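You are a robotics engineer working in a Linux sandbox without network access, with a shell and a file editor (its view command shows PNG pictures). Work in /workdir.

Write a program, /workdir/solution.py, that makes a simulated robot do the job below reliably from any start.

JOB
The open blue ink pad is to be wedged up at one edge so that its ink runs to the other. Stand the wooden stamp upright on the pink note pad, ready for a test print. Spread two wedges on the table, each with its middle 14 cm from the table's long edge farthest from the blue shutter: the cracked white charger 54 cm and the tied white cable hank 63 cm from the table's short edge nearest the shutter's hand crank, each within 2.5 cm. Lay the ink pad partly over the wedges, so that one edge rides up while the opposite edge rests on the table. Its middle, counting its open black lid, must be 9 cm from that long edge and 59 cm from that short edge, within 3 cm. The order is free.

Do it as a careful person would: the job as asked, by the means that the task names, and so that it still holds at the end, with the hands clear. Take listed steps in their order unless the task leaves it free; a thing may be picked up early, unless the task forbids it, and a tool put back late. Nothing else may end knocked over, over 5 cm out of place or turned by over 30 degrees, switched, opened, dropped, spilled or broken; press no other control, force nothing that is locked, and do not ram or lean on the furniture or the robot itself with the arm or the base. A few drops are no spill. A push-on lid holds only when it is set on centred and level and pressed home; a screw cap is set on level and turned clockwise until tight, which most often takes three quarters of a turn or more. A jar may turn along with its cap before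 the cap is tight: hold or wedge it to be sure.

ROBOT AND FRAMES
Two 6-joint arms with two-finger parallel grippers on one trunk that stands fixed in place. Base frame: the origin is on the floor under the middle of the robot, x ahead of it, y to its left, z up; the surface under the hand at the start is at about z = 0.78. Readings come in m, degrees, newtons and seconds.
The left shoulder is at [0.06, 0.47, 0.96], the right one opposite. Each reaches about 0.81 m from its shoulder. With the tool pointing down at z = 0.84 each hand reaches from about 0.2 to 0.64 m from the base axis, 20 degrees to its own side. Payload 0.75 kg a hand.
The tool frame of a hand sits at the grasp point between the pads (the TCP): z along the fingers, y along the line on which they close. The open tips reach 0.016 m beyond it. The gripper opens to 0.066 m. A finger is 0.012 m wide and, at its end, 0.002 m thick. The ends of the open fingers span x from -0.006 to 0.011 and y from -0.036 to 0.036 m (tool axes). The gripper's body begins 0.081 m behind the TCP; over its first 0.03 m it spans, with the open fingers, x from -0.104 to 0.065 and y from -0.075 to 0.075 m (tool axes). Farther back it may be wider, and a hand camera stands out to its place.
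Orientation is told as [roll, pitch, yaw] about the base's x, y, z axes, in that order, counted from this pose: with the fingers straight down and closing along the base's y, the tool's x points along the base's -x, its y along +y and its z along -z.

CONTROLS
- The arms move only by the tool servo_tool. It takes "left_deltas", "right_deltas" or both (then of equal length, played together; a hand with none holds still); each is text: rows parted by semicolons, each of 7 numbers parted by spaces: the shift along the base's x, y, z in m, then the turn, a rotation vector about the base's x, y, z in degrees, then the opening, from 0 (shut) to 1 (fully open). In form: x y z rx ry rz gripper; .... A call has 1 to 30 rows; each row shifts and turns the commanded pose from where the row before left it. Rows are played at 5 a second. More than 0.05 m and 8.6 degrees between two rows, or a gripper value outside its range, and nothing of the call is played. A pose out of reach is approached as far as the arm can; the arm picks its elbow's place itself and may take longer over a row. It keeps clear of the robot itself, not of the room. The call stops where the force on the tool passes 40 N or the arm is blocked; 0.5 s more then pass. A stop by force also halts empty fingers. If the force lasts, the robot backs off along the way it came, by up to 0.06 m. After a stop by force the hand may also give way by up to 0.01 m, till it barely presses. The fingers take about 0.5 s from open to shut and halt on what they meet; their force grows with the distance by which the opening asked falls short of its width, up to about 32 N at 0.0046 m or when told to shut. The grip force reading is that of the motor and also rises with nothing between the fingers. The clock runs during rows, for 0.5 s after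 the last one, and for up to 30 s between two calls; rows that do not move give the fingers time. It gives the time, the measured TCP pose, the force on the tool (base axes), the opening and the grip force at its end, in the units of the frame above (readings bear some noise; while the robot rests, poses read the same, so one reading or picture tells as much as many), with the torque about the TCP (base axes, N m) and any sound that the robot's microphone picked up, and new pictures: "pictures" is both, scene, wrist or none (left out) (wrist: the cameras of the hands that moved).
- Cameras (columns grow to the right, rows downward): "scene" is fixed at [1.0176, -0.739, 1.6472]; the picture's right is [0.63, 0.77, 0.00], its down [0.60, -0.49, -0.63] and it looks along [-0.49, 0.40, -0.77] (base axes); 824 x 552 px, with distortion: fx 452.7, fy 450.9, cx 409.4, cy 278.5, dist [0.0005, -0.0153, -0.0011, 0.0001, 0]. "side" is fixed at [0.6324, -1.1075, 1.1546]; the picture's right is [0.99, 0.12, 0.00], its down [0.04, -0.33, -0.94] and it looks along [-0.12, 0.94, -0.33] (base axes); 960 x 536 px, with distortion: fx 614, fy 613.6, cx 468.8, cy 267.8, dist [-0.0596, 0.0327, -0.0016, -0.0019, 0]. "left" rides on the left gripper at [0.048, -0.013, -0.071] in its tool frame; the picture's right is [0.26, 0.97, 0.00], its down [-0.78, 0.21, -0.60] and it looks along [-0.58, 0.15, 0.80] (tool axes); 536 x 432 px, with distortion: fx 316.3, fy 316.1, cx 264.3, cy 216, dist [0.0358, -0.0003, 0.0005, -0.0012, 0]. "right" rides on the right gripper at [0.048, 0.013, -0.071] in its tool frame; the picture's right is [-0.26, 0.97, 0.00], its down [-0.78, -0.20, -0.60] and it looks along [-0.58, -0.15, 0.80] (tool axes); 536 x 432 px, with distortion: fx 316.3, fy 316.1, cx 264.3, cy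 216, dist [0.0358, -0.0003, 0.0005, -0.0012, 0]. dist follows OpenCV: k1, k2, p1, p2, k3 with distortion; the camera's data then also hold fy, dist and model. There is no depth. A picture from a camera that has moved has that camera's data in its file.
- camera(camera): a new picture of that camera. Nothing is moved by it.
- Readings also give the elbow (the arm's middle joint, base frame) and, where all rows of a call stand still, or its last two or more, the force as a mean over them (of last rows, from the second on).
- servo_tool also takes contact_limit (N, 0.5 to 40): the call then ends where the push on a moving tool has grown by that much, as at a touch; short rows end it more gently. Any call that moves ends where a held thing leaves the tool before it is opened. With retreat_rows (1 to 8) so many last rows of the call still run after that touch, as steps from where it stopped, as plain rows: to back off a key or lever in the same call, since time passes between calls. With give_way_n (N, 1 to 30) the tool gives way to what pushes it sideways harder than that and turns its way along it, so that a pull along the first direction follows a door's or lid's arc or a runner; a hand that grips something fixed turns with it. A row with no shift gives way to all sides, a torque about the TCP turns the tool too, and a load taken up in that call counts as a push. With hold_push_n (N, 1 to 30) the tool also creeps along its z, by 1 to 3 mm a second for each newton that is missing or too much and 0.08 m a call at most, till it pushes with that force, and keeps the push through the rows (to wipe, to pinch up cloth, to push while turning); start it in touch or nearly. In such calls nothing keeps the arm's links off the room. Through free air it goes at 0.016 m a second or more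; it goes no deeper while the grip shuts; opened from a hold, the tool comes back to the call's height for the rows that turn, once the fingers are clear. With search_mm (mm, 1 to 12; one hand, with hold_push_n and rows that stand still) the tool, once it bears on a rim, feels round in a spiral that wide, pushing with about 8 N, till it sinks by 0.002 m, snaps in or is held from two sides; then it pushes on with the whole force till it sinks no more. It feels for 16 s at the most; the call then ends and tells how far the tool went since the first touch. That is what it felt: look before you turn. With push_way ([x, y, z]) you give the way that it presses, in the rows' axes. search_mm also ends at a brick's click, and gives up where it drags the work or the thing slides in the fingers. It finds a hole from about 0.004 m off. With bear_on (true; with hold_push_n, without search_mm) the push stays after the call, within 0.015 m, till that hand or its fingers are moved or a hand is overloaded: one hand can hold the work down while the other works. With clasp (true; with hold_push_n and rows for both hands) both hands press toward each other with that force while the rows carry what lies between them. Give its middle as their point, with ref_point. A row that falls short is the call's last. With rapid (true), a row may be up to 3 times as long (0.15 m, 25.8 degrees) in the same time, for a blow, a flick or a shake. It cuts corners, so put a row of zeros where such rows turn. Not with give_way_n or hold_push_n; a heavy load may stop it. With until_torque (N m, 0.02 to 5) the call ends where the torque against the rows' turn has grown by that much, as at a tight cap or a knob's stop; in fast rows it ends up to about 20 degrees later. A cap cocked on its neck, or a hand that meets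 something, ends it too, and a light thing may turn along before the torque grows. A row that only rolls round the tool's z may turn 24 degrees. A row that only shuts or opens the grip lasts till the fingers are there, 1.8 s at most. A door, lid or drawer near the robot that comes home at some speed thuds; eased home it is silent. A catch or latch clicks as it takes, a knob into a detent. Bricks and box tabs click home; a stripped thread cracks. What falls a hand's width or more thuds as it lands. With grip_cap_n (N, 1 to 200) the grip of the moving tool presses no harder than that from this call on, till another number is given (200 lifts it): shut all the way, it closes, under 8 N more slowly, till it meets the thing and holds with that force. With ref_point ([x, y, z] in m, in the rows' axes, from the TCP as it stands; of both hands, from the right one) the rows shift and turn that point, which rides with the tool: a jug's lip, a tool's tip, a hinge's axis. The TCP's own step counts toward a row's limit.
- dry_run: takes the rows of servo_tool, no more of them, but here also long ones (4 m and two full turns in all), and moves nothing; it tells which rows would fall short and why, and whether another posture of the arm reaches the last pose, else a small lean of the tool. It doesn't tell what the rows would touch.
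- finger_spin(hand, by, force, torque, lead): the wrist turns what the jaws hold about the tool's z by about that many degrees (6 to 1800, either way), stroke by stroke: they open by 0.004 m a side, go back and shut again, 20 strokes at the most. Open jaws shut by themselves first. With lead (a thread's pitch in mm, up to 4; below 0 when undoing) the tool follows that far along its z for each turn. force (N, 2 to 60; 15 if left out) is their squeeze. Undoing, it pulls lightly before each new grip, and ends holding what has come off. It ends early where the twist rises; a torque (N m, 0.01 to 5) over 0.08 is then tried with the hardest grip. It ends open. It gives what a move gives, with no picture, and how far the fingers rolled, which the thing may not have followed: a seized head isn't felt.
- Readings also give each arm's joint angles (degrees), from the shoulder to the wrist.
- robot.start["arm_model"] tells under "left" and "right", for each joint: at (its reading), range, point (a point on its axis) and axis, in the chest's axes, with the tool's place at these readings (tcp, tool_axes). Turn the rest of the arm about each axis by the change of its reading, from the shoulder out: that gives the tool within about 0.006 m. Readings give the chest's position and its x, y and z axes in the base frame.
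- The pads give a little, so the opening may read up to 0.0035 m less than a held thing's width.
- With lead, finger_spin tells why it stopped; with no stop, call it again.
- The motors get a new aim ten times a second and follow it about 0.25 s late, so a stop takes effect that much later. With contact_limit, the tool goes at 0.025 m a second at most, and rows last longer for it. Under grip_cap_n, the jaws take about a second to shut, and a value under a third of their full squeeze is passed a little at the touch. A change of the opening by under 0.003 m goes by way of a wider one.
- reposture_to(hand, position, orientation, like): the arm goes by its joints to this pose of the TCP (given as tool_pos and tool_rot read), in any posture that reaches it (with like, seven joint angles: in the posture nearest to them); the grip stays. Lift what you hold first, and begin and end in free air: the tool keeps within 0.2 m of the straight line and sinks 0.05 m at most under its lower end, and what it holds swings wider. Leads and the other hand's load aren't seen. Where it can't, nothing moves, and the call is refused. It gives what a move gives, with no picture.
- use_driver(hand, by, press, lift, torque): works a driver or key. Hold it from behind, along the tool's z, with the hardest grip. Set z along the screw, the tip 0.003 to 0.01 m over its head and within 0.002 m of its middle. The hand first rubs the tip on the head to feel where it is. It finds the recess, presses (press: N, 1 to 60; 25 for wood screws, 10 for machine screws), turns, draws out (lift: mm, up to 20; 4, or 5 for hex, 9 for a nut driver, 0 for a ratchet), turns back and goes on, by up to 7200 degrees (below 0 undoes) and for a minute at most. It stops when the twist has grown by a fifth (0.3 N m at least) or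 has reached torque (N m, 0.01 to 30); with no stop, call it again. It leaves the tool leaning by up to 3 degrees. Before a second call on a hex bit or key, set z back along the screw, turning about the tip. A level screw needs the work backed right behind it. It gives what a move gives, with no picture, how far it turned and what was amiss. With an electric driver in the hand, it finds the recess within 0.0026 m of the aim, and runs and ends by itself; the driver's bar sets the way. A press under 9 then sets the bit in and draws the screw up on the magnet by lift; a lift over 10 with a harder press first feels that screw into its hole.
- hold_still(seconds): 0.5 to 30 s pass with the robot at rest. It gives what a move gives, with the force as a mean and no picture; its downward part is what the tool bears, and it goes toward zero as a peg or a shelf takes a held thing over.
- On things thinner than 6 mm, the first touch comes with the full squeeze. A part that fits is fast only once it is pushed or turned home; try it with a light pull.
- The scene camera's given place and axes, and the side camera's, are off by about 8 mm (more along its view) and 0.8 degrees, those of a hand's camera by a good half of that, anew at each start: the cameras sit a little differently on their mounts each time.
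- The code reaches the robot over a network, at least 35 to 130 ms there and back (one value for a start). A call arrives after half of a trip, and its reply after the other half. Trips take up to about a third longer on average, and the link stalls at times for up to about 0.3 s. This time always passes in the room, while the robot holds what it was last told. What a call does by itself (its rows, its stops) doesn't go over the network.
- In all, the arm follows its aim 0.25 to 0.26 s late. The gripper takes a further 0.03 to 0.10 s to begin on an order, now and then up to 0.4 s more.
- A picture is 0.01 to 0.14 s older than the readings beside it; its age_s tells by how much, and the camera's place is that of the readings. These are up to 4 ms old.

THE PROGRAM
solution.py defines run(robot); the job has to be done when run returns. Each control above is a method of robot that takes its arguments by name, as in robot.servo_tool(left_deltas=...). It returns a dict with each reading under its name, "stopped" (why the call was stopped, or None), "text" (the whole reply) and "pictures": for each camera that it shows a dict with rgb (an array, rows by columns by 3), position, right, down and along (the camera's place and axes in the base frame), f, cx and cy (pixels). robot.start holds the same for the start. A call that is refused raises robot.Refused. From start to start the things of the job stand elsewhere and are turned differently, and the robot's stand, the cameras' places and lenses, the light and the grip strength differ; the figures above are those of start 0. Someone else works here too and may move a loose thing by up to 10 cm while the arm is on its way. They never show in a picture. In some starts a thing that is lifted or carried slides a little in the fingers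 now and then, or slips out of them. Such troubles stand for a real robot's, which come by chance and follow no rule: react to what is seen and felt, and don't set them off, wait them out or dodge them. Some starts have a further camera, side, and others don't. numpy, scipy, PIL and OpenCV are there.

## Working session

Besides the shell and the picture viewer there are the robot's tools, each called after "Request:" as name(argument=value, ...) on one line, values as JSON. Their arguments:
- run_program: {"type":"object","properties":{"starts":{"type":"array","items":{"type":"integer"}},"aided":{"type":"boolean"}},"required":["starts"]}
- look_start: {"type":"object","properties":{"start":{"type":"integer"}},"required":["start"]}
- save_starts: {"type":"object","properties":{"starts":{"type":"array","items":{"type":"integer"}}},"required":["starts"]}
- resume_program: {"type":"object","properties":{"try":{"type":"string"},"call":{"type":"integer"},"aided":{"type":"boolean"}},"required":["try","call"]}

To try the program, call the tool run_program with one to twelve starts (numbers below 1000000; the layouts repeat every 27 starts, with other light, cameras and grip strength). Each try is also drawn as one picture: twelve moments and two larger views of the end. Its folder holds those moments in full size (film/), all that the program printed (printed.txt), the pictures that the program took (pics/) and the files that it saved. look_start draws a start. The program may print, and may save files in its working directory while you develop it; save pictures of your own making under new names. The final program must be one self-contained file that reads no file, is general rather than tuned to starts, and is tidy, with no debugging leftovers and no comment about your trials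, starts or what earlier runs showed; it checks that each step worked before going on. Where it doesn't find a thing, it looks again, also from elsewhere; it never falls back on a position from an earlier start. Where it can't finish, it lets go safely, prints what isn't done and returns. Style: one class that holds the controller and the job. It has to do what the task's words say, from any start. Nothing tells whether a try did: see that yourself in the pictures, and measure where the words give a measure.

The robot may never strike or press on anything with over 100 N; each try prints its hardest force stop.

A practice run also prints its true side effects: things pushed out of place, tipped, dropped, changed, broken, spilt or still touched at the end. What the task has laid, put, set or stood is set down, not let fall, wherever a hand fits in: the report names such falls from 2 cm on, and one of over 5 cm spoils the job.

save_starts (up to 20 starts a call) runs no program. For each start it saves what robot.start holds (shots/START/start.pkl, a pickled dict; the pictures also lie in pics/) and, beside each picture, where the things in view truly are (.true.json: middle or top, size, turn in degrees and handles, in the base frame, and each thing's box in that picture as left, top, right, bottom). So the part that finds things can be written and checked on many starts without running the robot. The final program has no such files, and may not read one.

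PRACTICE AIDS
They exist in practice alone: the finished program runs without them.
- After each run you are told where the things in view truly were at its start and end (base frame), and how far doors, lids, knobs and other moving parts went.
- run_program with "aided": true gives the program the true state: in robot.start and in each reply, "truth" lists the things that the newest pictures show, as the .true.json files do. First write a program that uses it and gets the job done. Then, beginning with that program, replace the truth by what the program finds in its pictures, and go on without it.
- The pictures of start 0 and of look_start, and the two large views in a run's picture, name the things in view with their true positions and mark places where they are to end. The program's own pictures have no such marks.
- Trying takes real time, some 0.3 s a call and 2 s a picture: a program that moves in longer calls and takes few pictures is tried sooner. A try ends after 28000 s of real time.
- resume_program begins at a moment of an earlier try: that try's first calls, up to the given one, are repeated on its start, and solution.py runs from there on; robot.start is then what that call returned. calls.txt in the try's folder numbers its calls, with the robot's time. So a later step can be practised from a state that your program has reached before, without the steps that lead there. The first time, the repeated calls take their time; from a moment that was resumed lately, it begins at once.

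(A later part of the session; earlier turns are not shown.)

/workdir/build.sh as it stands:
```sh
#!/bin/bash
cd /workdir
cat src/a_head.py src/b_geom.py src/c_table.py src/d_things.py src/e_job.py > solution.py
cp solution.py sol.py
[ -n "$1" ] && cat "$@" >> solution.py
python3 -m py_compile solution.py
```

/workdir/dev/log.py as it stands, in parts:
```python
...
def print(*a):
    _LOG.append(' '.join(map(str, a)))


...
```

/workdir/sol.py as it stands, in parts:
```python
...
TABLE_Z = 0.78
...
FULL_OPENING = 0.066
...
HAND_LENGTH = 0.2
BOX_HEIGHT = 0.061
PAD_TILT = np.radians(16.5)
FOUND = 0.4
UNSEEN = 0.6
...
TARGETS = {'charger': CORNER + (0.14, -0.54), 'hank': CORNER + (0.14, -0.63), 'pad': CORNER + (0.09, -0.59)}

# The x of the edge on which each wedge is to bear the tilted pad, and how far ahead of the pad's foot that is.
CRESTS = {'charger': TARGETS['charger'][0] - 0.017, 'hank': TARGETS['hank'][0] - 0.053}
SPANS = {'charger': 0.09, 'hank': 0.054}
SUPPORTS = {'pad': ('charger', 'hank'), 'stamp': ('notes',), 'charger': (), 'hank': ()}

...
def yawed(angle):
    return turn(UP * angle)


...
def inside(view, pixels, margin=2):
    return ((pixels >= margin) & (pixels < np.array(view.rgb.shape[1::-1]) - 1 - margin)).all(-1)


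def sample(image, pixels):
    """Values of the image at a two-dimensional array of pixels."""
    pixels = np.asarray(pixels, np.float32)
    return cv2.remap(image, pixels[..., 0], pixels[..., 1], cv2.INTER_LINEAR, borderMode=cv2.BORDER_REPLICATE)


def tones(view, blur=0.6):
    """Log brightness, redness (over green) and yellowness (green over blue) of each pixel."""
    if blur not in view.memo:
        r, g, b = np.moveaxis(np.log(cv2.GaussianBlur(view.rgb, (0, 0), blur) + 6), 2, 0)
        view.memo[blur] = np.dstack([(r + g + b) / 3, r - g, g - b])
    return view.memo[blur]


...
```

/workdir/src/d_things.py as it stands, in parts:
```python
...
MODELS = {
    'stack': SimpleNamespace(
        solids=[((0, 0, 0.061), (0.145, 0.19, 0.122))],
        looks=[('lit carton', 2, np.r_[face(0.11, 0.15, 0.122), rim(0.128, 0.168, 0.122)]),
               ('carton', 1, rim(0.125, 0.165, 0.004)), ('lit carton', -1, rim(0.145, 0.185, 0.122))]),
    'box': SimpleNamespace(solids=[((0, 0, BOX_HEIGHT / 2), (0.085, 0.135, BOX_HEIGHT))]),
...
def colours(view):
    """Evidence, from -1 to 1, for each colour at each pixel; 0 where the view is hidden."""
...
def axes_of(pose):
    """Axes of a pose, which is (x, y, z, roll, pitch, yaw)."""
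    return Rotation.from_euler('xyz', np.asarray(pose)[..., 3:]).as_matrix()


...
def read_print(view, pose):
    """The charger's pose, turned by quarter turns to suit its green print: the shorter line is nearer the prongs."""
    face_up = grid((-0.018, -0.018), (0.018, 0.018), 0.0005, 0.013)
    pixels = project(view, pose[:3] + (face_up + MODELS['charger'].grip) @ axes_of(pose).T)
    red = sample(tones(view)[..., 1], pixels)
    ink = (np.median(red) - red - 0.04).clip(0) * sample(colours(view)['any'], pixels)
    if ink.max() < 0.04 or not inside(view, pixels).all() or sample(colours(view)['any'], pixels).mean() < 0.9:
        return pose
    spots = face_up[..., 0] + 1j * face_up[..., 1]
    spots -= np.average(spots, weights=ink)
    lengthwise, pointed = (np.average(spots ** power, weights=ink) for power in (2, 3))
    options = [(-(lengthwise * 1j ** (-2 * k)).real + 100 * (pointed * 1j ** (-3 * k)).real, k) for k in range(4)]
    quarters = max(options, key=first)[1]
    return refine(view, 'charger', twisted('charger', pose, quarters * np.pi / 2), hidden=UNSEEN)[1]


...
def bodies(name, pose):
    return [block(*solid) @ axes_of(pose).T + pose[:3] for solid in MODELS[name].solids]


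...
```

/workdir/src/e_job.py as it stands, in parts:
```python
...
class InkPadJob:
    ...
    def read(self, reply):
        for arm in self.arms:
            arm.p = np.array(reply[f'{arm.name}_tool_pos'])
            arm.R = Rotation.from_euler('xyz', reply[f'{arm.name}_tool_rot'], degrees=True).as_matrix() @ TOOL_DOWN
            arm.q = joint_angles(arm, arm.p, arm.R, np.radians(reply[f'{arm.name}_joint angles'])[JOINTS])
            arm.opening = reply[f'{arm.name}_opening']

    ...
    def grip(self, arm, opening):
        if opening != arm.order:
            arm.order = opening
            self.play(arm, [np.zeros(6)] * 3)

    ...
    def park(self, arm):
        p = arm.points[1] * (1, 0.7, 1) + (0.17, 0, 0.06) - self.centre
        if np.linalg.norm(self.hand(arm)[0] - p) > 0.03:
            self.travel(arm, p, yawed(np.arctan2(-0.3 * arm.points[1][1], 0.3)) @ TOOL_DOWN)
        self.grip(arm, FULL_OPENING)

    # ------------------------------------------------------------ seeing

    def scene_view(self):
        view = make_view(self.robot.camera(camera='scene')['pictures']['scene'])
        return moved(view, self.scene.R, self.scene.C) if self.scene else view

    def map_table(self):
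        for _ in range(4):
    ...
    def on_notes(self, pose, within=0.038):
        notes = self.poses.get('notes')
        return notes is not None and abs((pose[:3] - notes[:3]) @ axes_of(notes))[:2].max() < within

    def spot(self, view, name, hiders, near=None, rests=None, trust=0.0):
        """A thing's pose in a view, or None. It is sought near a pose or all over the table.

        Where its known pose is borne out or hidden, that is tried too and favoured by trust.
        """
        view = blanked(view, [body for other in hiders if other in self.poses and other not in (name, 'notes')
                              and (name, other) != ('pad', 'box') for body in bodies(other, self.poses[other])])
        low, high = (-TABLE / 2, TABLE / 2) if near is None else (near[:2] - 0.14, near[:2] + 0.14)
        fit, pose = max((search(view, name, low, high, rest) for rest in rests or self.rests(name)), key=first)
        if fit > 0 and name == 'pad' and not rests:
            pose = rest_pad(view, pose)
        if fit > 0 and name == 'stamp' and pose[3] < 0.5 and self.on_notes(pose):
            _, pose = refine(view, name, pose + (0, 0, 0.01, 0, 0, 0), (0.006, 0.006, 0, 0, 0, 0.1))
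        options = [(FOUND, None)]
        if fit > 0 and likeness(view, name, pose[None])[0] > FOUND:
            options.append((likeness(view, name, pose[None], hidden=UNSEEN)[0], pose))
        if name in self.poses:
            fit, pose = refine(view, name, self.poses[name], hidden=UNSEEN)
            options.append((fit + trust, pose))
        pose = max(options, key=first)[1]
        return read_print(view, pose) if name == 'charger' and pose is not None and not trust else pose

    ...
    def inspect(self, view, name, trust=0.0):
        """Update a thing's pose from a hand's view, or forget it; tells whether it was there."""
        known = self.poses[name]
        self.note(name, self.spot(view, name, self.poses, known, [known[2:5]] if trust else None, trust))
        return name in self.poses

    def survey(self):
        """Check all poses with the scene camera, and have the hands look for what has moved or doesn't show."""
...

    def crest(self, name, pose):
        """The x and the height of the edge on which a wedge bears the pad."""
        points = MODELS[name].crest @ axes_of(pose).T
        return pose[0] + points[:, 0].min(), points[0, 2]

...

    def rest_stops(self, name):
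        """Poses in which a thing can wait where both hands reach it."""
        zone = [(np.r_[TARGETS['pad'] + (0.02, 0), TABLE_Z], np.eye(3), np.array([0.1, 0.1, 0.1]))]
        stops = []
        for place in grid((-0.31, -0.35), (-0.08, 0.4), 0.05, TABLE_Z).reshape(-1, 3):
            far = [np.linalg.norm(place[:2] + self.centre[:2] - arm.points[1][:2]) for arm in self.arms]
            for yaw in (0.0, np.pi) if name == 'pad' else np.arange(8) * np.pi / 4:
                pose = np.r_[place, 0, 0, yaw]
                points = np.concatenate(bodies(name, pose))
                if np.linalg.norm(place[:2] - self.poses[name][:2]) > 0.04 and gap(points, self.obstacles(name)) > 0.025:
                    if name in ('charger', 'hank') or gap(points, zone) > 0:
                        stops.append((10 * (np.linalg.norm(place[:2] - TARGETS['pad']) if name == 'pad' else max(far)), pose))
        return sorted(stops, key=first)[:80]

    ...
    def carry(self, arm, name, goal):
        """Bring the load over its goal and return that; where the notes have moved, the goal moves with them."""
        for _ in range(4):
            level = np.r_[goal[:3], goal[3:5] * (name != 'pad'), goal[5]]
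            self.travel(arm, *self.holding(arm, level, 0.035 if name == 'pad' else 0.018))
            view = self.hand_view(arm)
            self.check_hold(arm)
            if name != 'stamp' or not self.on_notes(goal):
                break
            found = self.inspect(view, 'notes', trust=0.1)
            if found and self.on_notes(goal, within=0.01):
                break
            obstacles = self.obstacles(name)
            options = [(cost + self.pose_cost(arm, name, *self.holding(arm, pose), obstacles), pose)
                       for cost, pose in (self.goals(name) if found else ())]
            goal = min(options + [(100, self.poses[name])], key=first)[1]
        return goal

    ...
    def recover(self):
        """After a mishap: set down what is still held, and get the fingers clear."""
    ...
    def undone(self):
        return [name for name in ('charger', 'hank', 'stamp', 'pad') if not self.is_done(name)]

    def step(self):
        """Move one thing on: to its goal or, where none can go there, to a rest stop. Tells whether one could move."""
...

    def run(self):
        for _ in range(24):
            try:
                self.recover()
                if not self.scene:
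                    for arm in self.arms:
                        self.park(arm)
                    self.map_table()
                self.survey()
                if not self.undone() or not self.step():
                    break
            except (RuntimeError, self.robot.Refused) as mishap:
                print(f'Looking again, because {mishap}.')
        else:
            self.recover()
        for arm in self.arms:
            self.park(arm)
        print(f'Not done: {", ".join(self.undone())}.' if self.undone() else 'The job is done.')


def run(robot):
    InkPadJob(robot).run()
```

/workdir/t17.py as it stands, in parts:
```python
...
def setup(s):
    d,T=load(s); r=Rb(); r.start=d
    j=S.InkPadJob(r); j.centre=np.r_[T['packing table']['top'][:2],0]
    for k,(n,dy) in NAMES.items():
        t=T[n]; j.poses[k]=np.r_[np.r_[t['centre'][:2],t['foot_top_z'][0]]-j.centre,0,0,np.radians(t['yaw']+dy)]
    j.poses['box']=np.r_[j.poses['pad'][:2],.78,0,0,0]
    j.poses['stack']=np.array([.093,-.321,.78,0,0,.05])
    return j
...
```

```bash
cd /workdir && python3 - <<'EOF'
p='src/a_head.py'; s=open(p).read()
old=s[s.index("# The x of the edge"):s.index("SUPPORTS =")]
s=s.replace(old,'''# The wedges differ in height, so the tilted pad meets them at different spans from its foot. Turning the whole
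# arrangement a little lets both lie near their targets.
SPANS = {'charger': 0.088, 'hank': 0.046}
PAD_TILT = np.radians(16.5)
PAD_YAW = 0.1
''').replace("BOX_HEIGHT = 0.061\nPAD_TILT = np.radians(16.5)\n","BOX_HEIGHT = 0.061\n")
open(p,'w').write(s)

p='src/d_things.py'; s=open(p).read()
s=s.replace("""    if ink.max() < 0.04 or not inside(view, pixels).all() or sample(colours(view)['any'], pixels).mean() < 0.9:
        return pose
""","""    if ink.max() < 0.04 or shown.mean() < 0.9 or np.linalg.norm(pose[:3] - view.C) > 0.4:
        return pose
""").replace("""    red = sample(tones(view)[..., 1], pixels)
    ink = (np.median(red) - red - 0.04).clip(0) * sample(colours(view)['any'], pixels)
""","""    red, shown = sample(tones(view)[..., 1], pixels), sample(colours(view)['any'], pixels) * inside(view, pixels)
    ink = (np.median(red) - red - 0.04).clip(0) * shown
""")
open(p,'w').write(s)

p='src/e_job.py'; s=open(p).read()
s=s.replace(" and pose is not None and not trust else pose"," and pose is not None else pose")
old=s[s.index("    def crest(self"):s.index("    def rest_stops")]
new='''    def foot(self, wedge, pose, yaw=PAD_YAW):
        """How far ahead of its target the pad's middle must lie, at this yaw, to bear on a wedge at a pose."""
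        crest = MODELS[wedge].crest @ axes_of(pose).T + pose[:3]
        ahead = (crest[:, :2] - TARGETS['pad']) @ (np.cos(yaw), np.sin(yaw))
        return ahead.min() - SPANS[wedge] + 0.055 * np.cos(PAD_TILT) - 0.008 * np.sin(PAD_TILT)

    def pad_goal(self):
        """The pad's pose with its foot on the table and its underside on both wedges as they lie."""
        options = []
        for yaw in PAD_YAW + np.linspace(-0.2, 0.2, 41):
            leads = [self.foot(wedge, self.poses[wedge], yaw) for wedge in SPANS]
            options.append((np.ptp(leads) + 0.01 * abs(yaw - PAD_YAW), (yaw, np.mean(leads))))
        yaw, lead = min(options, key=first)[1]
        offset = yawed(yaw) @ (lead + 0.008 * np.sin(PAD_TILT), 0.004, 0.055 * np.sin(PAD_TILT))
        return np.r_[np.r_[TARGETS['pad'], TABLE_Z] + offset, 0, -PAD_TILT, yaw]

    def is_done(self, name):
        if any(needed not in self.poses for needed in (name, *SUPPORTS[name])):
            return False
        pose, slack = self.poses[name], 0.002 * self.tries[name]
        if name == 'stamp':
            return pose[3] < 0.5 and self.on_notes(pose, within=0.014)
        miss = np.linalg.norm((pose[:3] + axes_of(pose) @ (0, 0, 0.008))[:2] - TARGETS[name])
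        if name != 'pad':
            return miss < 0.019 and (abs(self.foot(name, pose)) < 0.004 + slack or self.is_done('pad'))
        goal = self.pad_goal()
        offset, axes = (pose - goal)[:3] @ yawed(goal[5]), yawed(goal[5]).T @ axes_of(pose)
        square = abs(offset[0]) < 0.007 + slack and abs(axes[1, 0]) < 0.2
        tilted = -0.45 < axes[0, 2] < -0.17 and abs(axes[1, 2]) < 0.15
        return miss < 0.022 and square and tilted and bodies(name, pose)[0][:, 2].min() < TABLE_Z + 0.005

    def goals(self, name):
        """Poses that finish a thing, each with a cost."""
        if name == 'stamp':
            angles = np.arange(16) * np.pi / 8
            return [(0.3 * np.sin(2 * angle) ** 2, self.poses['notes'] + (0, 0, 0.01, 0, 0, angle)) for angle in angles]
        if name == 'pad':
            goal = self.pad_goal()
            return [(0.0, goal), (1.0, np.r_[goal[:4], -goal[4], goal[5] + np.pi])]
        charger, goals = name == 'charger', []
        for square, skew in product(np.arange(0, 6, np.pi / 2 if charger else np.pi), (0, 0.2, -0.2, 0.4, -0.4)):
            pose = np.r_[TARGETS[name], TABLE_Z, 0, 0, PAD_YAW + square + skew]
            ahead = -self.foot(name, pose)
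            inward = max(0.0, np.sin(square + skew) if charger else -8 * skew)
            if abs(ahead) < 0.013:
                pose[:3] += yawed(PAD_YAW) @ (ahead, 0, 0)
                goals.append((4 * skew ** 2 + (ahead / 0.025) ** 2 + 0.3 * inward, pose))
        return goals

'''
s=s.replace(old,new).replace('self.foot(','self.pad_lead(').replace('def foot(','def pad_lead(')
open(p,'w').write(s)
EOF
./build.sh && python3 - <<'EOF'
import sol as S, numpy as np
from t17 import setup
j=setup(1)
for n in ('charger','hank'):
    for c,p in j.goals(n): print(n,round(c,2),np.round(1000*(p[:2]-S.TARGETS[n]),1),round(np.degrees(p[5])))
    j.poses[n]=min(j.goals(n),key=S.first)[1]
print(j.pad_goal(), j.pad_goal()[:2]-S.TARGETS['pad'])
EOF
(python3 t17.py 0 14 > /tmp/a.txt &  python3 t17.py 14 27 > /tmp/b.txt; wait; cat /tmp/a.txt /tmp/b.txt | sed 's/ lean[0-9]* roll[-0-9]* sk[-0-9]* J3 [0-9/]* J6 [-0-9/]*//g')
```

```text
charger 0.35 [5.8 0.6] 96
charger 0.55 [7.8 0.8] 107
charger 0.66 [11.4  1.1] 84
charger 1.05 [8.9 0.9] 119
charger 0.0 [-0.2 -0. ] 186
charger 0.18 [3.3 0.3] 197
charger 0.24 [3.3 0.3] 174
charger 0.7 [5.9 0.6] 209
charger 0.81 [5.9 0.6] 163
charger 0.05 [5.8 0.6] 276
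charger 0.37 [11.4  1.1] 287
charger 0.26 [7.8 0.8] 264
charger 0.77 [8.9 0.9] 253
hank 0.06 [-6.2 -0.6] 6
hank 0.24 [-7.1 -0.7] 17
hank 0.72 [-7.1 -0.7] -6
hank 0.79 [-9.6 -1. ] 29
hank 1.75 [-9.6 -1. ] -17
hank 0.06 [-6.2 -0.6] 186
hank 0.24 [-7.1 -0.7] 197
hank 0.72 [-7.1 -0.7] 174
hank 0.79 [-9.6 -1. ] 209
hank 1.75 [-9.6 -1. ] 163
[-0.28813856  0.02420685  0.79562084  0.         -0.28797933  0.1       ] [0.00186144 0.00420685]
0 cha l c0.9 yaw96 | han r c0.6 yaw6 | sta r c0.0 yaw60 | pad l c0.3 yaw6 [] 3.2
1 cha r c1.5 yaw276 | han l c2.1 yaw6 | sta r c0.1 yaw44 | pad l c0.3 yaw6 [] 2.0
2 cha r c1.5 yaw276 | han r c1.3 yaw6 | sta r c0.1 yaw-73 | pad l c0.3 yaw6 [] 2.3
3 cha l c3.1 yaw276 | han l c0.2 yaw6 | sta r c0.0 yaw264 | pad l c0.4 yaw6 [] 2.9
4 cha r c2.3 yaw276 | han l c0.2 yaw6 | sta r c0.0 yaw258 | pad l c0.4 yaw6 [] 2.8
5 sta r c0.0 yaw-83 | cha l c4.1 yaw197 | han r c3.8 yaw17 | pad l c0.3 yaw6 [] 2.9
6 cha r c1.5 yaw96 | han r c0.4 yaw6 | sta r c0.0 yaw-31 | pad l c0.3 yaw6 [] 3.3
7 cha r c1.7 yaw96 | han l c1.3 yaw6 | sta r c0.0 yaw286 | pad l c0.3 yaw6 [] 2.4
8 cha r c1.9 yaw107 | han l c1.0 yaw6 | sta r c0.0 yaw99 | pad l c0.2 yaw6 [] 2.7
9 cha r c3.0 yaw253 | sta r c0.0 yaw111 | han l c3.7 yaw6 | pad l c0.3 yaw6 [] 3.0
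10 han r c0.2 yaw6 | sta r c0.0 yaw242 | cha r c5.2 yaw276 | pad l c0.3 yaw6 [] 2.3
11 cha r c1.7 yaw96 | han r c0.5 yaw6 | sta r c0.0 yaw152 | pad l c0.3 yaw6 [] 2.9
12 cha r c1.7 yaw276 | han r c0.4 yaw6 | sta r c0.0 yaw301 | pad l c0.3 yaw6 [] 2.8
13 cha r c0.9 yaw96 | han r c3.3 yaw6 | sta r c0.0 yaw151 | pad l c0.3 yaw6 [] 1.8
14 cha r c1.2 yaw276 | han r c0.3 yaw6 | sta r c0.0 yaw347 | pad l c0.3 yaw6 [] 3.0
15 cha r c2.8 yaw253 | han r c2.6 yaw6 | sta r c0.0 yaw288 | pad l c0.3 yaw6 [] 2.9
16 cha r c1.7 yaw96 | han r c2.0 yaw6 | sta r c0.1 yaw187 | pad l c0.3 yaw6 [] 3.5
17 cha r c2.0 yaw96 | han l c0.6 yaw6 | sta r c0.3 yaw192 | pad l c0.3 yaw6 [] 3.0
18 cha r c2.7 yaw186 | han l c1.7 yaw-6 | sta r c0.0 yaw242 | pad l c0.3 yaw6 [] 2.4
19 cha r c2.3 yaw276 | han l c0.8 yaw6 | sta r c0.0 yaw111 | pad l c0.3 yaw6 [] 2.9
20 cha r c1.9 yaw96 | han r c0.4 yaw6 | sta r c0.0 yaw-13 | pad l c0.3 yaw6 [] 3.4
21 cha r c3.1 yaw253 | han r c0.7 yaw17 | sta r c0.0 yaw175 | pad l c0.3 yaw6 [] 3.6
22 cha r c1.9 yaw264 | han r c0.4 yaw6 | sta r c0.0 yaw90 | pad l c0.3 yaw6 [] 3.6
23 cha l c1.5 yaw186 | han l c3.3 yaw6 | sta r c0.0 yaw14 | pad l c0.3 yaw6 [] 2.1
24 cha r c1.8 yaw96 | han r c2.0 yaw6 | sta r c0.0 yaw73 | pad l c0.4 yaw6 [] 2.2
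25 han l c0.9 yaw6 | cha r c3.4 yaw96 | sta r c0.0 yaw-56 | pad l c0.3 yaw6 [] 3.4
26 cha l c1.8 yaw276 | han l c0.2 yaw6 | sta r c0.2 yaw145 | pad l c0.3 yaw6 [] 1.5
```

```bash
cd /workdir && python3 - <<'EOF'
p='src/e_job.py'; s=open(p).read()
s=s.replace("""            found = self.inspect(view, 'notes', trust=0.1)
            if found and self.on_notes(goal, within=0.01):
                break
""","""            notes, found = self.poses['notes'], self.inspect(view, 'notes', trust=0.1)
            if found and self.on_notes(goal, within=0.012):
                self.poses['notes'] = notes
                break
""")
old=s[s.index("    def run(self):"):s.index("def run(robot)")]
s=s.replace(old,'''    def attempt(self, action):
        """The action's result, or None after a mishap."""
        try:
            self.recover()
            return action()
        except (RuntimeError, self.robot.Refused) as mishap:
            print(f'Looking again, because {mishap}.')
            return None

    def advance(self):
        """Check everything and move one thing on; tells whether there is nothing more to do."""
        if not self.scene:
            self.clear_away()
            self.map_table()
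        self.survey()
        return not self.undone() or not self.step()

    def run(self):
        any(self.attempt(self.advance) for _ in range(24))
        any(self.attempt(self.clear_away) for _ in range(3))
        print(f'Not done: {", ".join(self.undone())}.' if self.undone() else 'The job is done.')


''')
s=s.replace('''        self.grip(arm, FULL_OPENING)

    # ------------------------------------------------------------ seeing
''','''        self.grip(arm, FULL_OPENING)

    def clear_away(self):
        for arm in self.arms:
            self.park(arm)
        return True

    # ------------------------------------------------------------ seeing
''')
s=s.replace('''        for arm in self.arms:
            self.park(arm)
        view, fresh''','''        self.clear_away()
        view, fresh''')
open(p,'w').write(s)
EOF
./build.sh dev/log.py
```

```text
(no output)
```

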